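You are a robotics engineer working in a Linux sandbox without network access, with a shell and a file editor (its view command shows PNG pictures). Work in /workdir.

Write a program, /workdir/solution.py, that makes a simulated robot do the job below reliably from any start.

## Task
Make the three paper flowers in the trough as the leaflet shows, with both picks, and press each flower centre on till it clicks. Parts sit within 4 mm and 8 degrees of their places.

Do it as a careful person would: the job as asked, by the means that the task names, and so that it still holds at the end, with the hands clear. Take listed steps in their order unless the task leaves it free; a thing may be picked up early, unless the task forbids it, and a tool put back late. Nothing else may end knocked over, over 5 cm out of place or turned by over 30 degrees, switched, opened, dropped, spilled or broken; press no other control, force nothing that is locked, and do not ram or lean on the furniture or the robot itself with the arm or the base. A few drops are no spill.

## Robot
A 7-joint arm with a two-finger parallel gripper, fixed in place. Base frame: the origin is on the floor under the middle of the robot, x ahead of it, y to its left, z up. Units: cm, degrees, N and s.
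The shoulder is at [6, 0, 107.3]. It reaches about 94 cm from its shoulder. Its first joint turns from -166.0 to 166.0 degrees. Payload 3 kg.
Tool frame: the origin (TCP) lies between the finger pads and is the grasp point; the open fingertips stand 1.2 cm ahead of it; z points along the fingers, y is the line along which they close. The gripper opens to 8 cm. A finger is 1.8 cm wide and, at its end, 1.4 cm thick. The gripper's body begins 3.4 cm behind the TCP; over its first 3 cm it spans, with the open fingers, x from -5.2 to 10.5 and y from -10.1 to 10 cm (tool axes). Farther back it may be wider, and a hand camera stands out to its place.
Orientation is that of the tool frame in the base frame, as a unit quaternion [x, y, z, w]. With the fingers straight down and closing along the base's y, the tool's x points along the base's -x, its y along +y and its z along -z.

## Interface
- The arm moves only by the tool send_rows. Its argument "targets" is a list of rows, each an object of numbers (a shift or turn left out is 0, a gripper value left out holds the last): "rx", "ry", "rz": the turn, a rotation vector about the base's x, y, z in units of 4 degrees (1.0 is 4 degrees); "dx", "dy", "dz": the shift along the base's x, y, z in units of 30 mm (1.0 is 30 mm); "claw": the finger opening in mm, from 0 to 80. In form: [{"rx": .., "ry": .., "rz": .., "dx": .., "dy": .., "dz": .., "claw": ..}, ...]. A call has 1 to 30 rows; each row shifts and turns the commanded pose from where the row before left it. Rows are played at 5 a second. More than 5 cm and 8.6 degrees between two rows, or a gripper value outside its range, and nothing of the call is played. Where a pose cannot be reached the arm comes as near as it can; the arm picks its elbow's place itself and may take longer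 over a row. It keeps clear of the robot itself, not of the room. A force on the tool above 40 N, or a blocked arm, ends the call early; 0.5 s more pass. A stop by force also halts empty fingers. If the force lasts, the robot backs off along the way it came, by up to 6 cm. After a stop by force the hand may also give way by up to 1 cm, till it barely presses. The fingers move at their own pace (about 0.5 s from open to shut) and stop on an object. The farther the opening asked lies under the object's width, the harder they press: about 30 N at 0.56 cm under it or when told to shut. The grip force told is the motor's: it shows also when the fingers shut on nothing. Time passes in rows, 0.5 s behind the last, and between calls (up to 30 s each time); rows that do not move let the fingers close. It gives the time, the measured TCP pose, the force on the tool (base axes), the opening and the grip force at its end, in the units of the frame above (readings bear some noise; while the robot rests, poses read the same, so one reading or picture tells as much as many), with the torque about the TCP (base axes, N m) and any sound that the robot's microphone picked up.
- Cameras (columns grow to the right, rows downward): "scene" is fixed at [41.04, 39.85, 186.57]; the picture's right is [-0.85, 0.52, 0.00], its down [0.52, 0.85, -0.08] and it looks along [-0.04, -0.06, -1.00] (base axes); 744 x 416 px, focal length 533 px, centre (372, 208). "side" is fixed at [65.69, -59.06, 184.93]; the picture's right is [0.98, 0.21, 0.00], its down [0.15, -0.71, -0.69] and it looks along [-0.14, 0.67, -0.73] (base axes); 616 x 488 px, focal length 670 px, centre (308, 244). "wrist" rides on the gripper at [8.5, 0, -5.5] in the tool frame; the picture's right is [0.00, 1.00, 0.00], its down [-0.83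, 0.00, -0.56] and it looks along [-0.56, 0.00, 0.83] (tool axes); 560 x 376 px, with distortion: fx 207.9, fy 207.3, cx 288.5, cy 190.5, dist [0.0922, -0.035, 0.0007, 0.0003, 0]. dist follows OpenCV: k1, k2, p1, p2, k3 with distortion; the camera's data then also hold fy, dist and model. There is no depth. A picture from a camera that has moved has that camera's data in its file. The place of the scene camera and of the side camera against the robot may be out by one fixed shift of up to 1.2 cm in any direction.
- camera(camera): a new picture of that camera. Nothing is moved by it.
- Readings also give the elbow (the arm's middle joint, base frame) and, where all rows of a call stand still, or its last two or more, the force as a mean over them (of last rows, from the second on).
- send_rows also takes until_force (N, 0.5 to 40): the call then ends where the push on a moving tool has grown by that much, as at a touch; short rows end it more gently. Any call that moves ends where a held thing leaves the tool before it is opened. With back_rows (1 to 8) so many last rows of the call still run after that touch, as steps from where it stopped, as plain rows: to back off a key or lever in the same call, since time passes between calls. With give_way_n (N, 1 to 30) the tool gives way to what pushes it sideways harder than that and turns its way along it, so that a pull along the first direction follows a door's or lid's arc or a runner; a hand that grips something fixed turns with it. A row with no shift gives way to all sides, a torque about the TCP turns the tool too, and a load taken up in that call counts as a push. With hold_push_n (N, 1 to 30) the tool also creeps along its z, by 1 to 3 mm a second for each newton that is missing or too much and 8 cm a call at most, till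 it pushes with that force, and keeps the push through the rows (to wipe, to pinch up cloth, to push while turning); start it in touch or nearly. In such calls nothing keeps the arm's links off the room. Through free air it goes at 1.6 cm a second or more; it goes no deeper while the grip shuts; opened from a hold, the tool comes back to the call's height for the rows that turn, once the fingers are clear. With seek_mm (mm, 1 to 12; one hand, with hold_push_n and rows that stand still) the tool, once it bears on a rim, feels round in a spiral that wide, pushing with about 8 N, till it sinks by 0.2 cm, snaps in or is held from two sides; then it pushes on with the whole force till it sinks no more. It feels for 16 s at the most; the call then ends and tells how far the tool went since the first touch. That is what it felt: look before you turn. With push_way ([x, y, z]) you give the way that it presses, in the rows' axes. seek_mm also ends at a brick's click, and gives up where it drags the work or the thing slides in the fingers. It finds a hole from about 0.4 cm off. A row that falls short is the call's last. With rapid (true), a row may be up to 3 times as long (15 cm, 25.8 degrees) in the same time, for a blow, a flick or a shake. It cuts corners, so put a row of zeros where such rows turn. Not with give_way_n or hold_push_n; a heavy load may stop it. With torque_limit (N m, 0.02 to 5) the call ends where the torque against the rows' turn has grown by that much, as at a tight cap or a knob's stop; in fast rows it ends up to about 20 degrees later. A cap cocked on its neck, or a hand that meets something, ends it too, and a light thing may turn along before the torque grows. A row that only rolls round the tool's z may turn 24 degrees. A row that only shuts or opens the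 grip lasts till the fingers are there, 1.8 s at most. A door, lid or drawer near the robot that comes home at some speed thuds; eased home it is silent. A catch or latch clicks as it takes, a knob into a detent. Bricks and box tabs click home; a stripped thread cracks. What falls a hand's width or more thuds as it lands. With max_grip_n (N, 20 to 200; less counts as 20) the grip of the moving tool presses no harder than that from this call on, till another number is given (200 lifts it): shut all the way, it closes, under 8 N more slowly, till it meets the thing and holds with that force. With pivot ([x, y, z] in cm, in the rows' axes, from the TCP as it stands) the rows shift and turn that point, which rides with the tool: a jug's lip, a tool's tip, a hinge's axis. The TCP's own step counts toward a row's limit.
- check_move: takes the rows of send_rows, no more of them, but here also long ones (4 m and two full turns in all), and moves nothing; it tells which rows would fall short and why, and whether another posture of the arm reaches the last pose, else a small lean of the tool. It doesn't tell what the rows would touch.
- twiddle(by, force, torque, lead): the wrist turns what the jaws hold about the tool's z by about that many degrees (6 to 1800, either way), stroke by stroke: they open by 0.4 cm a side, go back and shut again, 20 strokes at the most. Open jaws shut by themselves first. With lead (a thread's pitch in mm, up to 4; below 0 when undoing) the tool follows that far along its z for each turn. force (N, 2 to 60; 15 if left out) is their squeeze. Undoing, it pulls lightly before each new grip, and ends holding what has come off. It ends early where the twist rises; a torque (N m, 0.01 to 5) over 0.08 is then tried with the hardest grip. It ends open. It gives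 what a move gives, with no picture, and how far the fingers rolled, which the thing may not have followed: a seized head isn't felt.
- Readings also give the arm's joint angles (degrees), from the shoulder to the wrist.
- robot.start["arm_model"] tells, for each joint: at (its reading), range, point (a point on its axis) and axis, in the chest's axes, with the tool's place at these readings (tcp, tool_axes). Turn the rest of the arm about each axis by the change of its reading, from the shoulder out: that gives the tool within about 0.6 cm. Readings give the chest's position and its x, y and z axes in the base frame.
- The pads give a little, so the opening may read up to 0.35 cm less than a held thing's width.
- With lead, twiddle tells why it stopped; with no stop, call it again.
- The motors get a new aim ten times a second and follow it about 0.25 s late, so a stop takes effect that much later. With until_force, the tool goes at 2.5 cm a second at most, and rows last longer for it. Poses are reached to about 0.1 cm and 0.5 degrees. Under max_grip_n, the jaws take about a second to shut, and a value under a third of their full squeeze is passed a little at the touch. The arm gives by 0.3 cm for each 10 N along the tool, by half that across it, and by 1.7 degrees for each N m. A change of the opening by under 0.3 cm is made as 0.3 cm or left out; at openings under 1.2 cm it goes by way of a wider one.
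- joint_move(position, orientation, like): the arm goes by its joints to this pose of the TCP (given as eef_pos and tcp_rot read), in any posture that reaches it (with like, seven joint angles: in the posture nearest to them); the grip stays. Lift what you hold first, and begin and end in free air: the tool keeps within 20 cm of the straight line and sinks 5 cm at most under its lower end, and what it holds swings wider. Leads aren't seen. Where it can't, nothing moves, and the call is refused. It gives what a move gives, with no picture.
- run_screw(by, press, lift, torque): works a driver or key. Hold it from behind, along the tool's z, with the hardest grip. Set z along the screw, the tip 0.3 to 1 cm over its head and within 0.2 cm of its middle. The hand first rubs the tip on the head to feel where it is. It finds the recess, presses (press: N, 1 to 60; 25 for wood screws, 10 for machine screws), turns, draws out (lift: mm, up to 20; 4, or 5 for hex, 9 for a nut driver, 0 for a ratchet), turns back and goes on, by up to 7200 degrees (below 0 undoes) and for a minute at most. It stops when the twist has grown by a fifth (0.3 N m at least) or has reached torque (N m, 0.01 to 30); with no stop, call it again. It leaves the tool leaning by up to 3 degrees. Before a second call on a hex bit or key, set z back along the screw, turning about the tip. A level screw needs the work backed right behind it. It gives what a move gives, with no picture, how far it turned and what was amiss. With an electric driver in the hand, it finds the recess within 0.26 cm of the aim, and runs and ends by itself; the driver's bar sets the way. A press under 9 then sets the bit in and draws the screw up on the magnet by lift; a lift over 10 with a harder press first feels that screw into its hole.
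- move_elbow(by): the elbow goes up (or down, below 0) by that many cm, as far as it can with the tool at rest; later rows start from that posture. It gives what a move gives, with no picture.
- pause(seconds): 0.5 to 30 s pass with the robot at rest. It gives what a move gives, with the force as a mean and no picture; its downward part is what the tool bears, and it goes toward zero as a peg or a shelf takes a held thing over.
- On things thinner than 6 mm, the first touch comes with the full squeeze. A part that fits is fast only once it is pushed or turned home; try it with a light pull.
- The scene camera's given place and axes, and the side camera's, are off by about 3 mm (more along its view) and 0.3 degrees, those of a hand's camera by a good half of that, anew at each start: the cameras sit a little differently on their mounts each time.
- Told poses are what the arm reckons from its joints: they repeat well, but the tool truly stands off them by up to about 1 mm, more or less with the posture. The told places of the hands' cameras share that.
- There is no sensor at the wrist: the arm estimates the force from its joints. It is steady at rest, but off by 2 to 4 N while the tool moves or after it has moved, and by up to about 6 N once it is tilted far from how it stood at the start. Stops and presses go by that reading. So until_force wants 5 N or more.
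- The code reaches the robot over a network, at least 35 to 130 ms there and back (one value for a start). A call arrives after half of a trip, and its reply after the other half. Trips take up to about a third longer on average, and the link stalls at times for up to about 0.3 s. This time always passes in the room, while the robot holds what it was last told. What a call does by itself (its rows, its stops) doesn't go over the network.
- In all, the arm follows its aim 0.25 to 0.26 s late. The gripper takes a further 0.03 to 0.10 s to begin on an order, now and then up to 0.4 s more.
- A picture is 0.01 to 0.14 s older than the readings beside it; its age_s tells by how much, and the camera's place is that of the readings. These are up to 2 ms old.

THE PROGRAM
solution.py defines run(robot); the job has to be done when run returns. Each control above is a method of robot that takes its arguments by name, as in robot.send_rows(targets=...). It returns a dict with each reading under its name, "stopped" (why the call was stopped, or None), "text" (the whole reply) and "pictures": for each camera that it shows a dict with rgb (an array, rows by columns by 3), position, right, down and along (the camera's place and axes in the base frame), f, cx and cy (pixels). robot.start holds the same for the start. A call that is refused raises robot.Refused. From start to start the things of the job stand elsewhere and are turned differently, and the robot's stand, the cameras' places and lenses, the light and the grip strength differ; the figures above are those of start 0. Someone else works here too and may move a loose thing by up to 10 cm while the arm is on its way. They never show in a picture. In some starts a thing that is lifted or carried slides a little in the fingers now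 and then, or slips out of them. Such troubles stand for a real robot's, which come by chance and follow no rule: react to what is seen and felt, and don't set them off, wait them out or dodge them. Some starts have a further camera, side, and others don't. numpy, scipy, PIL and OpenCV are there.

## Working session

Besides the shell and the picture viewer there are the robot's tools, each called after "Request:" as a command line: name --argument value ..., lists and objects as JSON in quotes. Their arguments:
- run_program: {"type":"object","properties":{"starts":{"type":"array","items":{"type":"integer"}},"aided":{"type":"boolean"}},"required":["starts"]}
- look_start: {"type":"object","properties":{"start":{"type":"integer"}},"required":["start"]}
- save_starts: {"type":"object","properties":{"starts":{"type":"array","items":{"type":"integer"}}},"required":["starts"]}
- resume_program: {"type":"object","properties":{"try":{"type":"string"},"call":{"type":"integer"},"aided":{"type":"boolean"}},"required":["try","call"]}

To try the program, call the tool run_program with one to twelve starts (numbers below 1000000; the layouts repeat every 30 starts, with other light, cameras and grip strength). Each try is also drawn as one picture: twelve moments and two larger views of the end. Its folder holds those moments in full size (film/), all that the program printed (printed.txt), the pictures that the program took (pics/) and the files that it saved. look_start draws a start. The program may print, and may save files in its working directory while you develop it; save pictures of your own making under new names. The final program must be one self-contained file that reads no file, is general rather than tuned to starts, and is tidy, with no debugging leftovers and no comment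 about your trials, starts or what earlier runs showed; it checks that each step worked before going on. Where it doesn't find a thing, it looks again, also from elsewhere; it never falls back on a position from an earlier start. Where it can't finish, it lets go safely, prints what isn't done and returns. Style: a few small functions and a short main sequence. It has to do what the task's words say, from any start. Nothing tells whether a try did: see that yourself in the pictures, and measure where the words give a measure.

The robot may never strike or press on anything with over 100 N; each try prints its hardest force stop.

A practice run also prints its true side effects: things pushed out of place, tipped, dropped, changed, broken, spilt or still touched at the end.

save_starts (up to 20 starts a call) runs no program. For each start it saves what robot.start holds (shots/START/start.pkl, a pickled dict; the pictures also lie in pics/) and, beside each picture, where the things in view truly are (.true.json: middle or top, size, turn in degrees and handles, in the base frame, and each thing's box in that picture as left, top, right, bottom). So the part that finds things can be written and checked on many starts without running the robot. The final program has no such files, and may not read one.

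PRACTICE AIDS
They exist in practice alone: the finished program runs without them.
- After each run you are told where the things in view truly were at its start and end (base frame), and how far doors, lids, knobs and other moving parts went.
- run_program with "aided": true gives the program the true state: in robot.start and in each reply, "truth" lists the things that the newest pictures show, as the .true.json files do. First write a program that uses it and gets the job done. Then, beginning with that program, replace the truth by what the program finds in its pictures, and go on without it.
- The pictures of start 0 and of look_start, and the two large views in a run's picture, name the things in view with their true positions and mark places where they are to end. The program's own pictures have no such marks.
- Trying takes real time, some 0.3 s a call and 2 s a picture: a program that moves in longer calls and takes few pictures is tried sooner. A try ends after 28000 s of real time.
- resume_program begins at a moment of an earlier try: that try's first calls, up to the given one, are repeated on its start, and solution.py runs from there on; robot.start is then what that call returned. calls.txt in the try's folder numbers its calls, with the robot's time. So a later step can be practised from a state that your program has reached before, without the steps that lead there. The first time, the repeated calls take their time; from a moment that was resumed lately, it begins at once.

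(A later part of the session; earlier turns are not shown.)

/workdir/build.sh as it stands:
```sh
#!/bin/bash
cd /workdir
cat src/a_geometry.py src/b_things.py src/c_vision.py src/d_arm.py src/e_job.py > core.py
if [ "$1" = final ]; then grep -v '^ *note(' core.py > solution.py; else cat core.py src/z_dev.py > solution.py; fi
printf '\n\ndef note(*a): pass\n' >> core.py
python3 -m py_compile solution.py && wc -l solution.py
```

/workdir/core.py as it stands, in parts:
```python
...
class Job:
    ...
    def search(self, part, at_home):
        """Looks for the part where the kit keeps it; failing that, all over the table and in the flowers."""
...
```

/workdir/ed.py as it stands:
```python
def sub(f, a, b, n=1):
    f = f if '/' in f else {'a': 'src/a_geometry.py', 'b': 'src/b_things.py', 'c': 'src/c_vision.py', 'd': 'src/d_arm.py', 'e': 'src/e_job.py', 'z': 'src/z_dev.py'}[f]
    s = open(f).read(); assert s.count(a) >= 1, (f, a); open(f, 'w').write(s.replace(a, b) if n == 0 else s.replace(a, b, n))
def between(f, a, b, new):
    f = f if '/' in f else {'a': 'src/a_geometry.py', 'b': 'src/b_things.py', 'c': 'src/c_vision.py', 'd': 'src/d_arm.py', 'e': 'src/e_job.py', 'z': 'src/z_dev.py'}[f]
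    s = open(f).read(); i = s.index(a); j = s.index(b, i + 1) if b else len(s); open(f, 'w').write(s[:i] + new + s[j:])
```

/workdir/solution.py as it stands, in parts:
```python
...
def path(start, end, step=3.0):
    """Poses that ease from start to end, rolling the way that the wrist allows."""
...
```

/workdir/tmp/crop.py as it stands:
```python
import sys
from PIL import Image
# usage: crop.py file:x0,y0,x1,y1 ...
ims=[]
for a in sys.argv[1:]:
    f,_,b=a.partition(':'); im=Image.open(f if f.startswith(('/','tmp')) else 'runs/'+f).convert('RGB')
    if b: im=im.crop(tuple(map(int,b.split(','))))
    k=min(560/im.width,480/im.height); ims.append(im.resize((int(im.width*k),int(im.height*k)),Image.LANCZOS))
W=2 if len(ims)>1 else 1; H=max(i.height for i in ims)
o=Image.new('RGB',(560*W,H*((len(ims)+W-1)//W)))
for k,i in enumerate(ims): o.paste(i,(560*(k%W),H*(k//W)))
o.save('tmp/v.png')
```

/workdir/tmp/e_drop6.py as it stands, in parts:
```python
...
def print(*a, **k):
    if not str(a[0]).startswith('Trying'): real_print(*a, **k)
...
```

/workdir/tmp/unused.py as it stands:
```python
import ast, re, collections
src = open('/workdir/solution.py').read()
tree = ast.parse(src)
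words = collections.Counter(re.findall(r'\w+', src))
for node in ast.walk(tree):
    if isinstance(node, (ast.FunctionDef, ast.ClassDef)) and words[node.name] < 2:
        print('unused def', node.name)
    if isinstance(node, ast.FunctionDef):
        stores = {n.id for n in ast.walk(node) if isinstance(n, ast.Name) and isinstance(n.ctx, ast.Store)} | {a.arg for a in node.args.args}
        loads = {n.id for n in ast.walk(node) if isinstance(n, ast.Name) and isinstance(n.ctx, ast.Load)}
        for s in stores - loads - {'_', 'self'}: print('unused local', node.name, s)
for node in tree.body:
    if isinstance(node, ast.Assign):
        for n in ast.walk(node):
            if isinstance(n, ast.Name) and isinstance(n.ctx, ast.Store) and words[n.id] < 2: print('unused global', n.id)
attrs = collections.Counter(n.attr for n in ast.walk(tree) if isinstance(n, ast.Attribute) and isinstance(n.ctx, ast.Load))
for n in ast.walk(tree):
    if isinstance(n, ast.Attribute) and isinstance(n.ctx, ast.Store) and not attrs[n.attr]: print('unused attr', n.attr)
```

View /workdir/runs/081_start224/film.png

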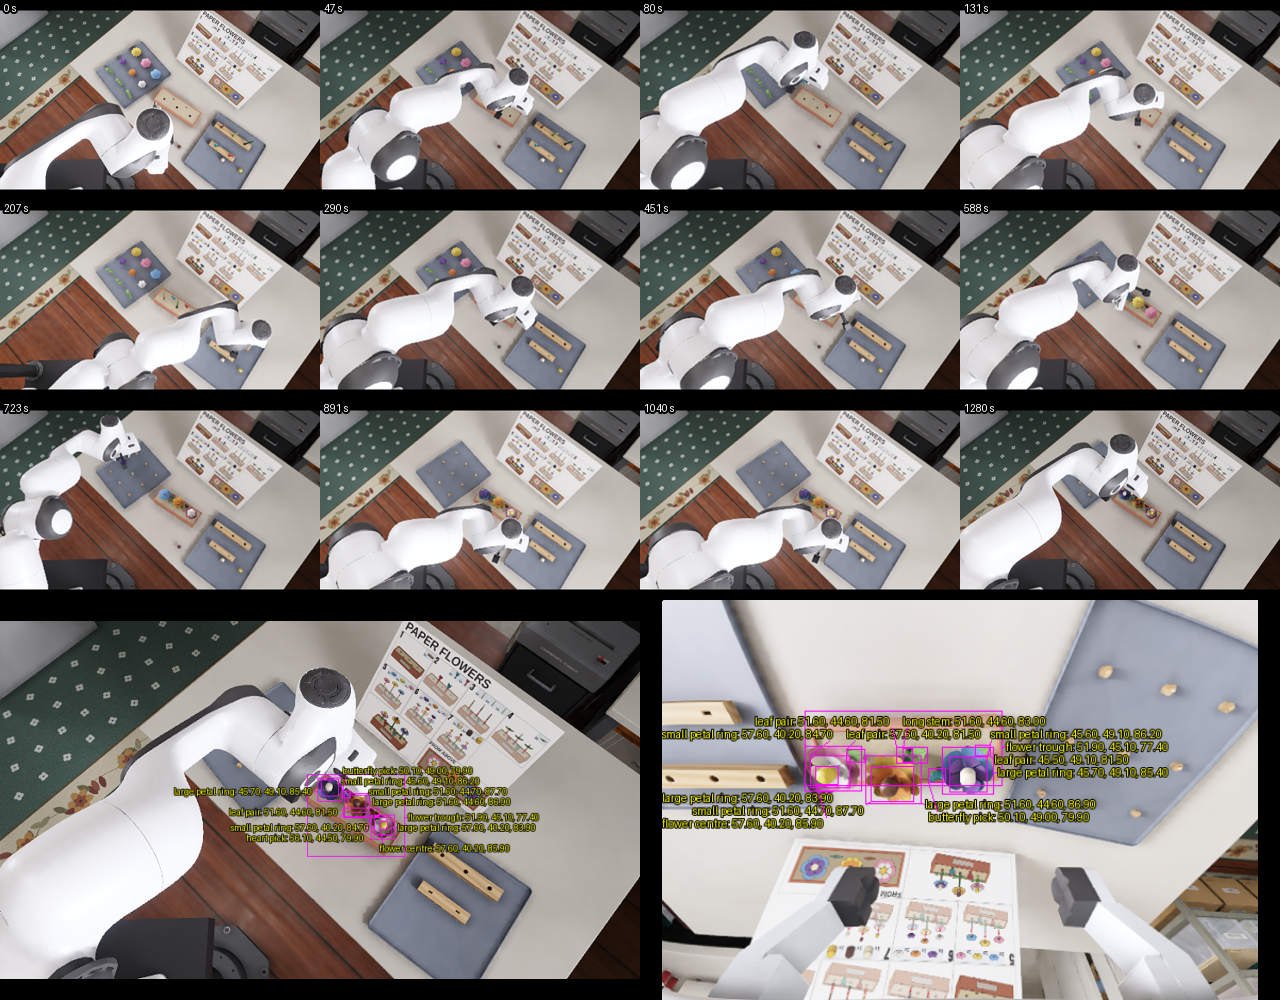

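```bash
cd /workdir && python3 tmp/crop.py 081_start220/d115_held.jpg:400,350,760,700 081_start220/d138_held.jpg:400,350,760,700 081_start220/d123_held.jpg:400,350,760,700 2>&1 | tail -2; sed -n 684,765p runs/081_start220/log.txt | cut -c1-170; echo; grep -n -B8 -A14 "TROUBLE the orange" runs/081_start230/log.txt | cut -c1-190
```

```text
 p124 held white ring 0.48 [ 0.22 -0.02  0.87] change [ 0.16 -0.   -0.41] [ 2.52  8.91 -1.02] 
    #562 t629 n6 [63.99 33.15 94.44] h29 j-52 e[ 0.06  0.01 -0.06] F[0.4, -0.7, -3.0] gap 3.99 1.0
    #563 t632 n12 [78.29  3.37 94.46] h40 j-47 e[ 0.01  0.01 -0.04] F[0.2, -1.3, -0.9] gap 3.99 0.3
    #564 t634 n6 [78.32  3.35 78.77] h40 j-40 e[ 0.04 -0.01 -0.07] F[0.0, 0.2, -1.0] gap 3.99 0.9
    #565 t636 n7 [78.3   3.39 76.87] h40 j-39 e[0.02 0.03 0.03] F[0.0, 0.0, -0.5] gap 3.97 0.6
    #566 t637 n1 [78.3   3.39 76.87] h40 j-39 e[0.02 0.03 0.03] F[0.1, 0.0, -0.7] gap 4.77 0.0
    #567 t638 n1 [78.3   3.39 76.87] h40 j-39 e[0.02 0.03 0.03] F[0.1, 0.0, -0.6] gap 6.36 0.0
    #568 t639 n4 [78.32  3.41 79.84] h40 j-40 e[ 0.04  0.05 -0.  ] F[0.3, -0.4, -2.6] gap 6.36 0.0
    #569 t642 n10 [78.31  3.41 94.45] h40 j-48 e[ 0.03  0.05 -0.05] F[-1.0, 0.1, -1.9] gap 6.36 0.1
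    #570 t647 n24 [32.62 56.72 97.94] h65 j-47 e[ 0.05  0.02 -0.06] F[0.1, -0.2, -1.7] gap 7.98 0.0
 p125 found white ring 0.10 [34.1  80.25 76.3 ] yaw 10.5 tilt 0.0 
 p125 found orange ring 0.85 [34.08 60.07 76.3 ] yaw 8.3 tilt 0.0 
 p125 found purple ring 0.73 [27.29 65.13 76.3 ] yaw 34.5 tilt 0.0 
    #572 t653 n23 [75.68  4.88 94.96] h-32 j-57 e[ 0.03  0.04 -0.04] F[-0.2, -0.2, -2.6] gap 7.98 0.1
    #574 t657 n15 [75.83  1.45 94.95] h38 j-48 e[ 0.03  0.02 -0.05] F[0.5, 0.5, -2.2] gap 7.98 0.0
 p127 found white ring 0.88 [78.18  3.21 75.38] yaw 8.9 tilt 0.6 
    #576 t661 n15 [80.26  1.91 91.67] h-32 j-52 e[ 0.03 -0.01 -0.03] F[1.3, -1.4, -1.6] gap 7.98 0.1
    #577 t663 n3 [80.22  1.93 82.97] h-32 j-48 e[-0.01  0.01 -0.03] F[0.5, -0.2, -1.2] gap 7.98 0.0
    #579 t664 n3 [80.26  2.01 91.67] h-32 j-53 e[ 0.03  0.09 -0.03] F[1.1, -1.3, -2.0] gap 7.98 0.1
    #580 t667 n15 [80.14  4.77 91.66] h38 j-44 e[ 0.04  0.07 -0.04] F[0.8, -0.5, -1.6] gap 7.98 0.0
    #581 t669 n3 [80.16  4.72 82.99] h38 j-39 e[ 0.06  0.02 -0.01] F[0.1, -0.7, -0.8] gap 7.98 0.0
 p129 close white ring 1.00 [78.14  3.21 75.51] yaw 9.3 tilt 0.1 
#582 PLAN white ring 1.61 heading 39 lean 0
    #583 t671 n3 [80.12  4.71 91.65] h38 j-43 e[ 0.02  0.01 -0.05] F[0.0, -0.2, -1.4] gap 7.98 0.1
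    #584 t672 n3 [73.69  8.65 91.68] h39 j-46 e[-0.01  0.03 -0.02] F[0.7, 0.1, -1.6] gap 5.48 0.1
    #585 t673 n4 [73.71  8.65 80.73] h39 j-39 e[ 0.01  0.03 -0.08] F[0.0, -0.4, 0.0] gap 4.98 0.0
 p130 close white ring 1.00 [78.13  3.25 75.51] yaw 9.3 tilt 0.2 
    #587 t675 n3 [78.23  3.29 80.74] h39 j-39 e[ 0.09  0.08 -0.07] F[-0.3, -0.5, -1.8] gap 4.98 0.0
    #588 t677 n1 [78.23  3.3  80.76] h39 j-39 e[ 0.09  0.09 -0.05] F[-0.2, -0.4, -1.8] gap 4.98 0.0
 p131 close white ring 1.00 [78.16  3.23 75.48] yaw 9.4 tilt 0.0 
    #590 t678 n1 [78.25  3.26 78.8 ] h39 j-38 e[ 0.09  0.03 -0.  ] F[0.4, 0.3, -2.0] gap 4.98 0.1
    #591 t679 n3 [78.21  3.23 76.74] h39 j-37 e[ 0.05 -0.   -0.06] F[0.4, 0.2, -0.7] gap 4.98 0.0
    #592 t682 n9 [78.2   3.24 76.76] h39 j-37 e[ 0.04  0.01 -0.04] F[0.7, -0.5, -1.0] gap 4.98 0.1
    #593 t682 n1 [78.21  3.24 76.76] h39 j-37 e[ 0.05  0.01 -0.04] F[0.6, -0.5, -1.0] gap 3.95 0.7
    #594 t683 n1 [78.21  3.24 76.76] h39 j-37 e[ 0.05  0.01 -0.04] F[0.6, -0.7, -1.0] gap 3.95 0.6
 p132 rest white ring 0.81 [ 0.16 -0.03  1.26] change [ 0.11 -0.03  0.  ] 
    #596 t685 n5 [78.22  3.26 80.44] h39 j-40 e[ 0.06  0.03 -0.06] F[-0.6, -0.9, -2.2] gap 3.95 1.0
    #597 t687 n7 [70.48 19.61 80.46] h34 j-40 e[ 0.06  0.04 -0.04] F[-0.2, 0.4, -1.5] gap 3.95 1.1
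    #598 t688 n4 [70.48 19.61 91.7 ] h34 j-47 e[ 0.06  0.04 -0.06] F[1.2, -1.2, -1.4] gap 3.95 0.9
    #599 t690 n4 [67.06 27.96 91.74] h30 j-48 e[ 0.08  0.01 -0.02] F[0.6, -0.8, -1.7] gap 3.95 0.7
    #600 t691 n1 [67.02 27.99 91.72] h30 j-48 e[ 0.04  0.04 -0.03] F[0.5, -0.9, -2.1] gap 3.95 1.0
 p133 held white ring 0.76 [ 0.09 -0.03  1.32] change [-0.01  0.    0.06] [-1.47 -0.33 -1.11] 
 p133 base trough 0.99 [56.37 33.64 74.99] yaw 179.8 tilt 0.0 
 p133 stem light green stem 0.92 [63.87 33.01 77.09] yaw 179.8 tilt 0.2 
    #602 t692 n2 [63.99 33.02 91.76] h28 j-48 e[ 0.07 -0.06 -0.06] F[-0.2, -1.5, -1.6] gap 3.95 0.7
    #603 t693 n1 [64.02 33.11 89.75] h28 j-47 e[0.1  0.03 0.04] F[-0.3, -0.1, -2.1] gap 3.95 1.0
    #604 t695 n9 [63.97 33.09 89.67] h28 j-47 e[ 0.05  0.01 -0.04] F[0.1, 2.0, -1.8] gap 3.95 0.9
 p134 held white ring 0.54 [ 0.09 -0.01  1.31] change [ 0.    0.01 -0.01] [0.63 0.07 0.76] 
 p134 base trough 1.00 [56.32 33.59 75.08] yaw 179.9 tilt 0.1 
 p134 stem light green stem 0.90 [63.81 32.96 76.93] yaw 179.0 tilt 1.3 
miss [0.04 0.13 0.1 ] [0.35 0.64 0.73]
    #606 t698 n9 [64.01 33.23 89.77] h28 j-47 e[ 0.05  0.02 -0.04] F[-0.1, 0.0, -2.3] gap 3.95 0.6
 p135 held white ring 0.50 [ 0.09 -0.03  1.31] change [-0.01 -0.02 -0.  ] [-0.14 -0.34 -1.14] 
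 p135 base trough 0.98 [56.31 33.6  75.09] yaw 179.8 tilt 0.1 
 p135 stem light green stem 0.91 [63.8  32.97 76.93] yaw 179.1 tilt 1.3 
miss [-0.01 -0.05 -0.03] [ 0.08  0.85 -0.44]
    #608 t701 n9 [63.97 33.19 89.76] h28 j-47 e[ 0.02  0.03 -0.02] F[0.7, 0.1, -2.1] gap 3.95 0.4
 p136 held white ring 0.51 [ 0.09 -0.02  1.32] change [0.   0.01 0.  ] [-0.07  0.25  0.81] 
 p136 base trough 0.98 [56.32 33.61 75.08] yaw 179.8 tilt 0.1 
 p136 stem light green stem 0.89 [63.81 32.98 76.92] yaw 178.9 tilt 1.3 
miss [ 0.04 -0.   -0.02] [0.12 0.61 0.39]
    #610 t704 n7 [64.02 33.14 87.06] h28 j-45 e[ 0.03 -0.02 -0.  ] F[0.6, -0.3, -0.4] gap 3.95 0.9
 p137 held white ring 0.41 [0.09 0.   1.32] change [-0.    0.03  0.  ] [ 0.49 -0.06  0.92] 
    #612 t705 n1 [64.02 33.15 86.83] h28 j-44 e[ 0.03 -0.01  0.02] F[1.0, 0.0, -1.0] gap 3.95 1.2
 p138 held white ring 0.38 [0.09 0.01 1.31] change [-0.    0.   -0.01] [-0.21 -0.21  0.09] 
TROUBLE the white ring is not in the hand
 p139 held white ring 0.38 [0.09 0.01 1.31] change [-0.    0.   -0.01] [-0.2  -0.12 -0.07] 
    #615 t707 n1 [64.01 33.15 86.79] h28 j-44 e[ 0.02 -0.01 -0.02] F[1.2, -1.0, -1.4] gap 4.75 0.0
    #616 t708 n1 [64.01 33.15 86.79] h28 j-44 e[ 0.02 -0.01 -0.02] F[1.2, -0.9, -1.5] gap 6.34 0.1
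    #617 t710 n4 [64.03 33.19 89.75] h28 j-47 e[ 0.04  0.03 -0.06] F[0.7, -0.4, -1.7] gap 6.34 0.0
    #618 t711 n4 [64.03 33.17 94.5 ] h28 j-49 e[ 0.04  0.01 -0.  ] F[-0.6, 0.2, -1.8] gap 6.34 0.1
    #619 t713 n7 [61.87 33.31 92.97] h-5 j-54 e[ 0.02  0.03 -0.03] F[0.3, 0.3, -0.5] gap 7.96 0.0
    #621 t717 n15 [63.04 31.27 93.  ] h65 j-44 e[ 0.01  0.05 -0.  ] F[1.7, 0.7, -0.5] gap 7.96 0.0
caught white ring 0.32 (array([63.9 , 33.06, 84.62]), np.float64(2.596702437494342))
    #623 t727 n8 [62.19 32.14 92.94] h30 j-50 e[ 0.07  0.06 -0.06] F[0.2, 0.9, -0.7] gap 7.96 0.1
 p142 base trough 1.00 [56.39 33.61 75.03] yaw 179.9 tilt 0.0 
 p142 stem light green stem 0.88 [63.89 32.99 77.03] yaw 179.9 tilt 0.8 
 p142 check white ring 0.89 [63.85 33.04 84.14] yaw 179.4 tilt 1.2 
    #625 t728 n1 [62.09 32.04 92.97] h30 j-50 e[ 0.04 -0.02 -0.03] F[0.8, 0.0, -1.2] gap 7.96 0.0
 p143 base trough 1.00 [56.4  33.59 75.02] yaw 179.8 tilt 0.0 
 p143 stem light green stem 0.88 [63.9  32.96 77.03] yaw -179.8 tilt 1.0 
 p143 check white ring 0.91 [63.85 33.03 84.14] yaw 179.5 tilt 1.0 

669-    #483 t638 n1 [31.59 56.28 77.59] h89 j-16 e[-0.01  0.01  0.02] F[0.9, -2.4, -0.5] gap 3.98 0.6
670-    #484 t639 n1 [31.59 56.28 77.59] h89 j-16 e[-0.01  0.01  0.02] F[0.9, -2.4, -0.3] gap 3.98 0.7
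671- p124 rest orange ring 0.99 [-0.    0.    1.32] change [-0.02  0.   -0.  ] 
672-    #486 t640 n5 [31.56 56.24 81.26] h89 j-18 e[-0.04 -0.03 -0.01] F[0.6, -2.0, -1.8] gap 3.98 0.1
673-    #487 t642 n4 [39.69 49.18 81.25] h93 j-18 e[-0.09 -0.01 -0.02] F[0.3, -0.1, 0.2] gap 3.98 0.0
674-    #488 t644 n4 [39.78 49.15 91.82] h93 j-22 e[ 0.   -0.04 -0.  ] F[0.0, -2.0, -1.6] gap 3.98 0.0
675-    #489 t645 n4 [44.24 39.17 92.63] h99 j-27 e[-0.03 -0.06 -0.03] F[1.3, 0.9, -0.5] gap 3.98 0.0
676- p125 held orange ring 0.02 [0.01 0.01 1.28] change [ 0.01  0.01 -0.04] [-0.08  0.29  1.14] 
677:TROUBLE the orange ring is not in the hand
678- p126 held orange ring 0.02 [0.   0.   1.38] change [-0.    0.    0.06] [-0.1  -0.21  0.38] 
679-    #492 t647 n1 [44.24 39.2  92.64] h99 j-27 e[-0.03 -0.03 -0.02] F[1.1, 0.2, -0.6] gap 4.79 0.0
680-    #493 t649 n1 [44.24 39.2  92.64] h99 j-27 e[-0.03 -0.03 -0.02] F[1.1, 0.1, -0.6] gap 6.38 0.0
681-    #494 t650 n4 [44.24 39.18 95.68] h99 j-27 e[-0.03 -0.05  0.02] F[-0.2, -1.6, -1.9] gap 6.38 0.1
682-    #495 t651 n1 [44.24 39.17 95.65] h99 j-27 e[-0.03 -0.06 -0.01] F[0.0, -1.6, -1.9] gap 6.38 0.1
683-    #496 t653 n7 [30.06 52.59 97.98] h65 j-20 e[-0.04 -0.05 -0.02] F[2.4, -2.9, 0.1] gap 7.98 0.0
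684- p127 found orange ring 0.90 [31.55 56.3  76.3 ] yaw -9.1 tilt 0.0 
685- p127 found purple ring 0.85 [25.69 62.36 76.3 ] yaw 25.2 tilt 0.0 
686-    #498 t655 n7 [29.02 54.75 95.03] h31 j-25 e[-0.02 -0.01  0.03] F[0.9, -1.3, 0.3] gap 7.98 0.0
687-    #500 t659 n15 [32.08 53.3  94.97] h101 j-17 e[-0.07 -0.04 -0.03] F[0.3, -1.3, 0.0] gap 7.98 0.0
688- p129 found orange ring 0.90 [31.61 56.33 76.18] yaw -9.4 tilt 0.1 
689-    #502 t664 n15 [33.66 57.54 91.72] h31 j-25 e[-0.04 -0.02  0.02] F[-1.4, -3.2, -0.1] gap 7.98 0.0
690-    #503 t665 n3 [33.71 57.56 83.01] h31 j-22 e[ 0.01 -0.    0.01] F[-0.5, -2.9, 0.2] gap 7.98 0.1
691-    #505 t666 n3 [33.67 57.52 91.7 ] h31 j-25 e[-0.03 -0.04 -0.  ] F[1.0, -0.4, -1.6] gap 7.98 0.0
```

```bash
cd /workdir && cat tmp/crop.py; grep -h "held white ring" runs/08*/log.txt runs/077*/log.txt runs/066*/log.txt | awk '{print $5}' | sort -n | uniq -c | head -30
```

```text
import sys
from PIL import Image
# usage: crop.py file:x0,y0,x1,y1 ...
ims=[]
for a in sys.argv[1:]:
    f,_,b=a.partition(':'); im=Image.open(f if f.startswith(('/','tmp')) else 'runs/'+f).convert('RGB')
    if b: im=im.crop(tuple(map(int,b.split(','))))
    k=min(560/im.width,480/im.height); ims.append(im.resize((int(im.width*k),int(im.height*k)),Image.LANCZOS))
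W=2 if len(ims)>1 else 1; H=max(i.height for i in ims)
o=Image.new('RGB',(560*W,H*((len(ims)+W-1)//W)))
for k,i in enumerate(ims): o.paste(i,(560*(k%W),H*(k//W)))
o.save('tmp/v.png')
      3 0.38
      1 0.39
      1 0.40
      2 0.41
      1 0.43
      1 0.44
      3 0.48
      1 0.50
      1 0.51
      1 0.54
      1 0.55
      2 0.58
      1 0.59
      2 0.62
      1 0.63
      3 0.64
      6 0.66
      4 0.67
      9 0.68
      7 0.69
      5 0.70
      6 0.71
      7 0.72
      1 0.73
      2 0.74
      7 0.75
      7 0.76
      5 0.77
      4 0.78
      3 0.79
```

View /workdir/tmp/v.png

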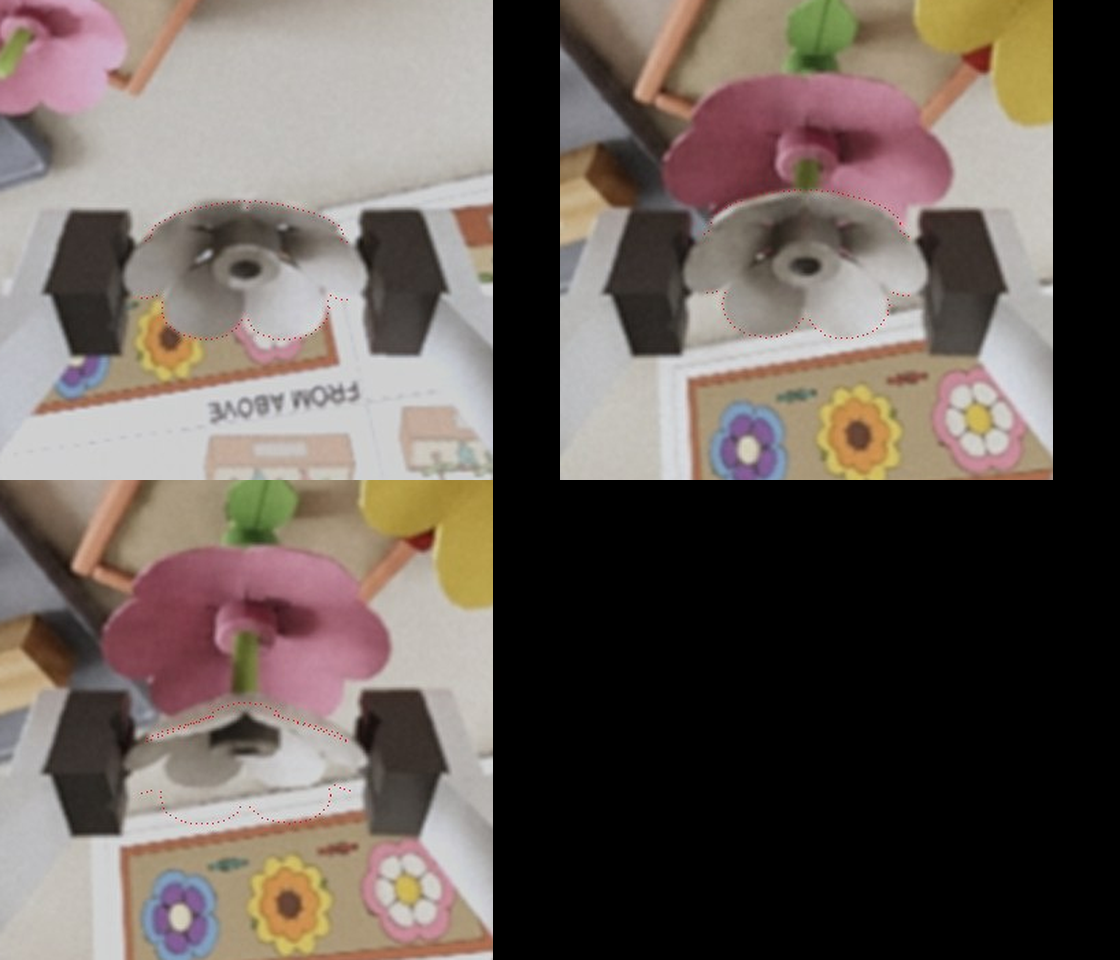

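```bash
cd /workdir && cat > tmp/heldstat.py <<'EOF'
import glob, re, collections
rows = []
for f in sorted(glob.glob('runs/*/log.txt')):
    b = int(f.split('/')[1][:3])
    if b < 50: continue
    L = open(f).read().split('\n'); force = None
    for i, l in enumerate(L):
        m = re.search(r'gap ([\d.]+) ([\d.]+)', l)
        if m and l.startswith('    #'): force = float(m.group(2)); gap = float(m.group(1))
        m = re.match(r' p(\d+) held (.*?) (\d\.\d\d) ', l)
        if m and float(m.group(3)) < 0.45: rows.append((m.group(2).split()[-1], float(m.group(3)), force, gap, m.group(2), f.split('/')[1], m.group(1)))
for r in sorted(rows):
    if r[1] > 0.08: print(r)
print(collections.Counter((r[0], r[2]) for r in rows if r[1] <= 0.08 and r[0] == 'ring'))
EOF
python3 tmp/heldstat.py
```

```text
('centre', 0.09, 0.1, 0.39, 'cream centre', '057_start8', '311')
('centre', 0.09, 0.1, 0.5, 'cream centre', '061_start12', '391')
('centre', 0.1, 0.0, 0.36, 'yellow centre', '060_start183', '158')
('centre', 0.1, 0.0, 0.4, 'cream centre', '057_start7', '287')
('centre', 0.1, 0.0, 1.66, 'yellow centre', '061_start7', '319')
('centre', 0.1, 0.1, 0.5, 'cream centre', '061_start12', '390')
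('centre', 0.11, 0.1, 0.58, 'cream centre', '057_start22', '372')
('centre', 0.12, 0.0, 0.55, 'cream centre', '061_start15', '280')
('centre', 0.12, 0.1, 0.58, 'cream centre', '057_start22', '373')
('centre', 0.13, 0.0, 0.54, 'cream centre', '062_start12', '232')
('centre', 0.14, 0.1, 0.4, 'brown centre', '061_start11', '315')
('centre', 0.15, 0.0, 0.36, 'yellow centre', '060_start183', '157')
('centre', 0.16, 0.1, 0.36, 'cream centre', '057_start17', '289')
('centre', 0.16, 0.1, 0.53, 'cream centre', '061_start20', '268')
('centre', 0.17, 0.0, 0.48, 'yellow centre', '057_start26', '235')
('centre', 0.17, 0.0, 0.48, 'yellow centre', '057_start26', '236')
('centre', 0.18, 0.1, 0.36, 'cream centre', '057_start17', '290')
('centre', 0.18, 0.1, 0.45, 'brown centre', '062_start1', '206')
('centre', 0.2, 0.0, 0.39, 'cream centre', '061_start1', '326')
('centre', 0.2, 0.1, 0.38, 'cream centre', '057_start9', '292')
('centre', 0.2, 0.1, 0.39, 'cream centre', '057_start8', '310')
('centre', 0.2, 0.1, 0.53, 'cream centre', '061_start20', '267')
('centre', 0.21, 0.1, 0.4, 'cream centre', '061_start7', '395')
('centre', 0.21, 0.1, 0.45, 'brown centre', '062_start1', '205')
('centre', 0.21, 0.1, 0.59, 'cream centre', '057_start28', '428')
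('centre', 0.22, 0.1, 0.59, 'cream centre', '057_start28', '427')
('centre', 0.25, 0.1, 0.38, 'cream centre', '057_start9', '291')
('centre', 0.25, 0.1, 0.4, 'cream centre', '061_start7', '396')
('centre', 0.28, 0.1, 0.4, 'brown centre', '061_start11', '314')
('centre', 0.31, 0.1, 0.36, 'yellow centre', '075_start194', '156')
('centre', 0.33, 0.0, 0.39, 'cream centre', '061_start1', '325')
('centre', 0.33, 30.8, 1.44, 'cream centre', '059_start181', '192')
('centre', 0.35, 30.8, 1.44, 'cream centre', '059_start181', '191')
('centre', 0.36, 0.0, 0.45, 'cream centre', '057_start19', '342')
('centre', 0.36, 0.1, 0.36, 'yellow centre', '075_start194', '155')
('centre', 0.36, 0.1, 0.56, 'brown centre', '057_start19', '320')
('centre', 0.37, 0.0, 0.45, 'cream centre', '057_start19', '343')
('centre', 0.37, 0.1, 0.56, 'brown centre', '057_start19', '319')
('centre', 0.38, 0.2, 0.45, 'cream centre', '062_start1', '234')
('centre', 0.39, 26.2, 1.48, 'cream centre', '076_start1085', '175')
('centre', 0.41, 0.2, 0.45, 'cream centre', '062_start1', '233')
('centre', 0.41, 26.4, 1.48, 'cream centre', '076_start1085', '177')
('leaves', 0.09, 0.0, 0.3, 'green leaves', '061_start7', '54')
('leaves', 0.1, 0.0, 0.3, 'green leaves', '061_start7', '53')
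('leaves', 0.15, 0.1, 0.16, 'green leaves', '057_start26', '97')
('leaves', 0.18, 0.1, 0.16, 'green leaves', '057_start26', '96')
('leaves', 0.19, 0.0, 1.5, 'green leaves', '061_start4', '157')
('leaves', 0.24, 0.1, 0.2, 'green leaves', '057_start10', '176')
('leaves', 0.25, 0.1, 0.2, 'green leaves', '057_start10', '175')
('leaves', 0.26, 0.0, 0.24, 'green leaves', '061_start4', '55')
('leaves', 0.26, 0.0, 0.26, 'green leaves', '057_start14', '89')
('leaves', 0.26, 0.1, 0.16, 'green leaves', '060_start213', '73')
('leaves', 0.27, 0.1, 0.2, 'green leaves', '061_start11', '58')
('leaves', 0.27, 0.1, 0.2, 'green leaves', '061_start11', '59')
('leaves', 0.28, 0.0, 0.18, 'green leaves', '058_start173', '74')
('leaves', 0.28, 0.0, 0.18, 'green leaves', '058_start173', '75')
('leaves', 0.29, 0.0, 0.26, 'green leaves', '057_start14', '88')
('leaves', 0.31, 0.0, 0.24, 'green leaves', '061_start4', '54')
('leaves', 0.32, 0.0, 0.29, 'green leaves', '061_start12', '54')
('leaves', 0.32, 0.0, 0.29, 'green leaves', '061_start12', '55')
('leaves', 0.32, 0.1, 0.16, 'green leaves', '060_start213', '72')
('leaves', 0.42, 0.1, 0.22, 'green leaves', '061_start11', '80')
('pick', 0.1, 0.0, 2.85, 'teal pick', '051_start132', '55')
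('pick', 0.1, 0.3, 1.71, 'teal pick', '051_start132', '83')
('pick', 0.19, 0.0, 1.65, 'teal pick', '079_start209', '30')
('pick', 0.24, 0.0, 1.57, 'teal pick', '057_start9', '95')
('pick', 0.37, 0.2, 4.46, 'teal pick', '078_start205', '45')
('ring', 0.09, 0.1, 2.77, 'orange ring', '057_start8', '223')
('ring', 0.09, 0.1, 2.77, 'orange ring', '057_start8', '224')
('ring', 0.1, 0.1, 4.14, 'white ring', '061_start11', '266')
('ring', 0.1, 0.1, 4.38, 'yellow ring', '061_start15', '116')
('ring', 0.13, 0.0, 4.06, 'white ring', '057_start5', '363')
('ring', 0.14, 0.1, 2.7, 'white ring', '062_start12', '108')
('ring', 0.14, 0.1, 2.7, 'white ring', '062_start12', '109')
('ring', 0.18, 0.0, 2.84, 'orange ring', '057_start19', '249')
('ring', 0.19, 0.0, 2.84, 'orange ring', '057_start19', '250')
('ring', 0.2, 0.1, 4.11, 'white ring', '061_start4', '259')
('ring', 0.21, 0.0, 2.76, 'white ring', '061_start4', '196')
('ring', 0.24, 0.0, 2.76, 'white ring', '061_start4', '195')
('ring', 0.28, 1.9, 3.92, 'white ring', '076_start1056', '149')
('ring', 0.29, 0.2, 2.82, 'white ring', '061_start11', '206')
('ring', 0.3, 0.2, 2.82, 'white ring', '061_start11', '205')
('ring', 0.32, 0.1, 2.84, 'white ring', '057_start5', '307')
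('ring', 0.33, 1.9, 3.92, 'white ring', '076_start1056', '150')
('ring', 0.38, 0.7, 3.99, 'white ring', '081_start220', '115')
('ring', 0.38, 1.2, 3.95, 'white ring', '081_start220', '138')
('ring', 0.38, 1.2, 3.95, 'white ring', '081_start220', '139')
('ring', 0.39, 1.1, 3.99, 'white ring', '081_start220', '123')
('ring', 0.4, 0.7, 3.99, 'white ring', '081_start220', '116')
('ring', 0.41, 0.1, 2.84, 'white ring', '057_start5', '306')
('ring', 0.41, 0.5, 3.99, 'white ring', '081_start220', '121')
('ring', 0.41, 0.9, 3.95, 'white ring', '081_start220', '137')
('ring', 0.42, 0.4, 3.96, 'white ring', '060_start273', '109')
('ring', 0.42, 1.7, 3.92, 'white ring', '076_start1056', '143')
('ring', 0.43, 0.8, 3.99, 'white ring', '081_start220', '119')
('ring', 0.44, 0.2, 3.99, 'white ring', '081_start220', '118')
('ring', 0.44, 0.8, 3.96, 'white ring', '060_start273', '108')
('stem', 0.11, 0.2, 0.0, 'light brown stem', '057_start14', '44')
('stem', 0.24, 20.1, 0.34, 'light brown stem', '057_start10', '53')
Counter({('ring', 0.0): 57, ('ring', 0.1): 27, ('ring', 0.2): 6})
```

```bash
cd /workdir && cat > tmp/p79.py <<'EOF'
import sys; sys.path.insert(0, '/workdir')
from ed import sub
sub('e', """        if share < 0.4 or self.arm.gap < max(part.width - 0.7, 0.3):
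""", """        felt = self.arm.reply['gripper_force'] > 0.35
        if share < (0.27 if felt else 0.4) or self.arm.gap < max(part.width - 0.7, 0.3):
""")
EOF
python3 tmp/p79.py && ./build.sh final && awk 'length>120' solution.py && python3 tmp/unused.py && grep -n "open(\|note(\|pickle\|truth" solution.py; rm -rf src_v79; cp -r src src_v79; cp solution.py final_v79.py; md5sum solution.py
```

```text
1525 solution.py
unused def run
937ef9a8fffc450393d7334d941f0ff9  solution.py
```

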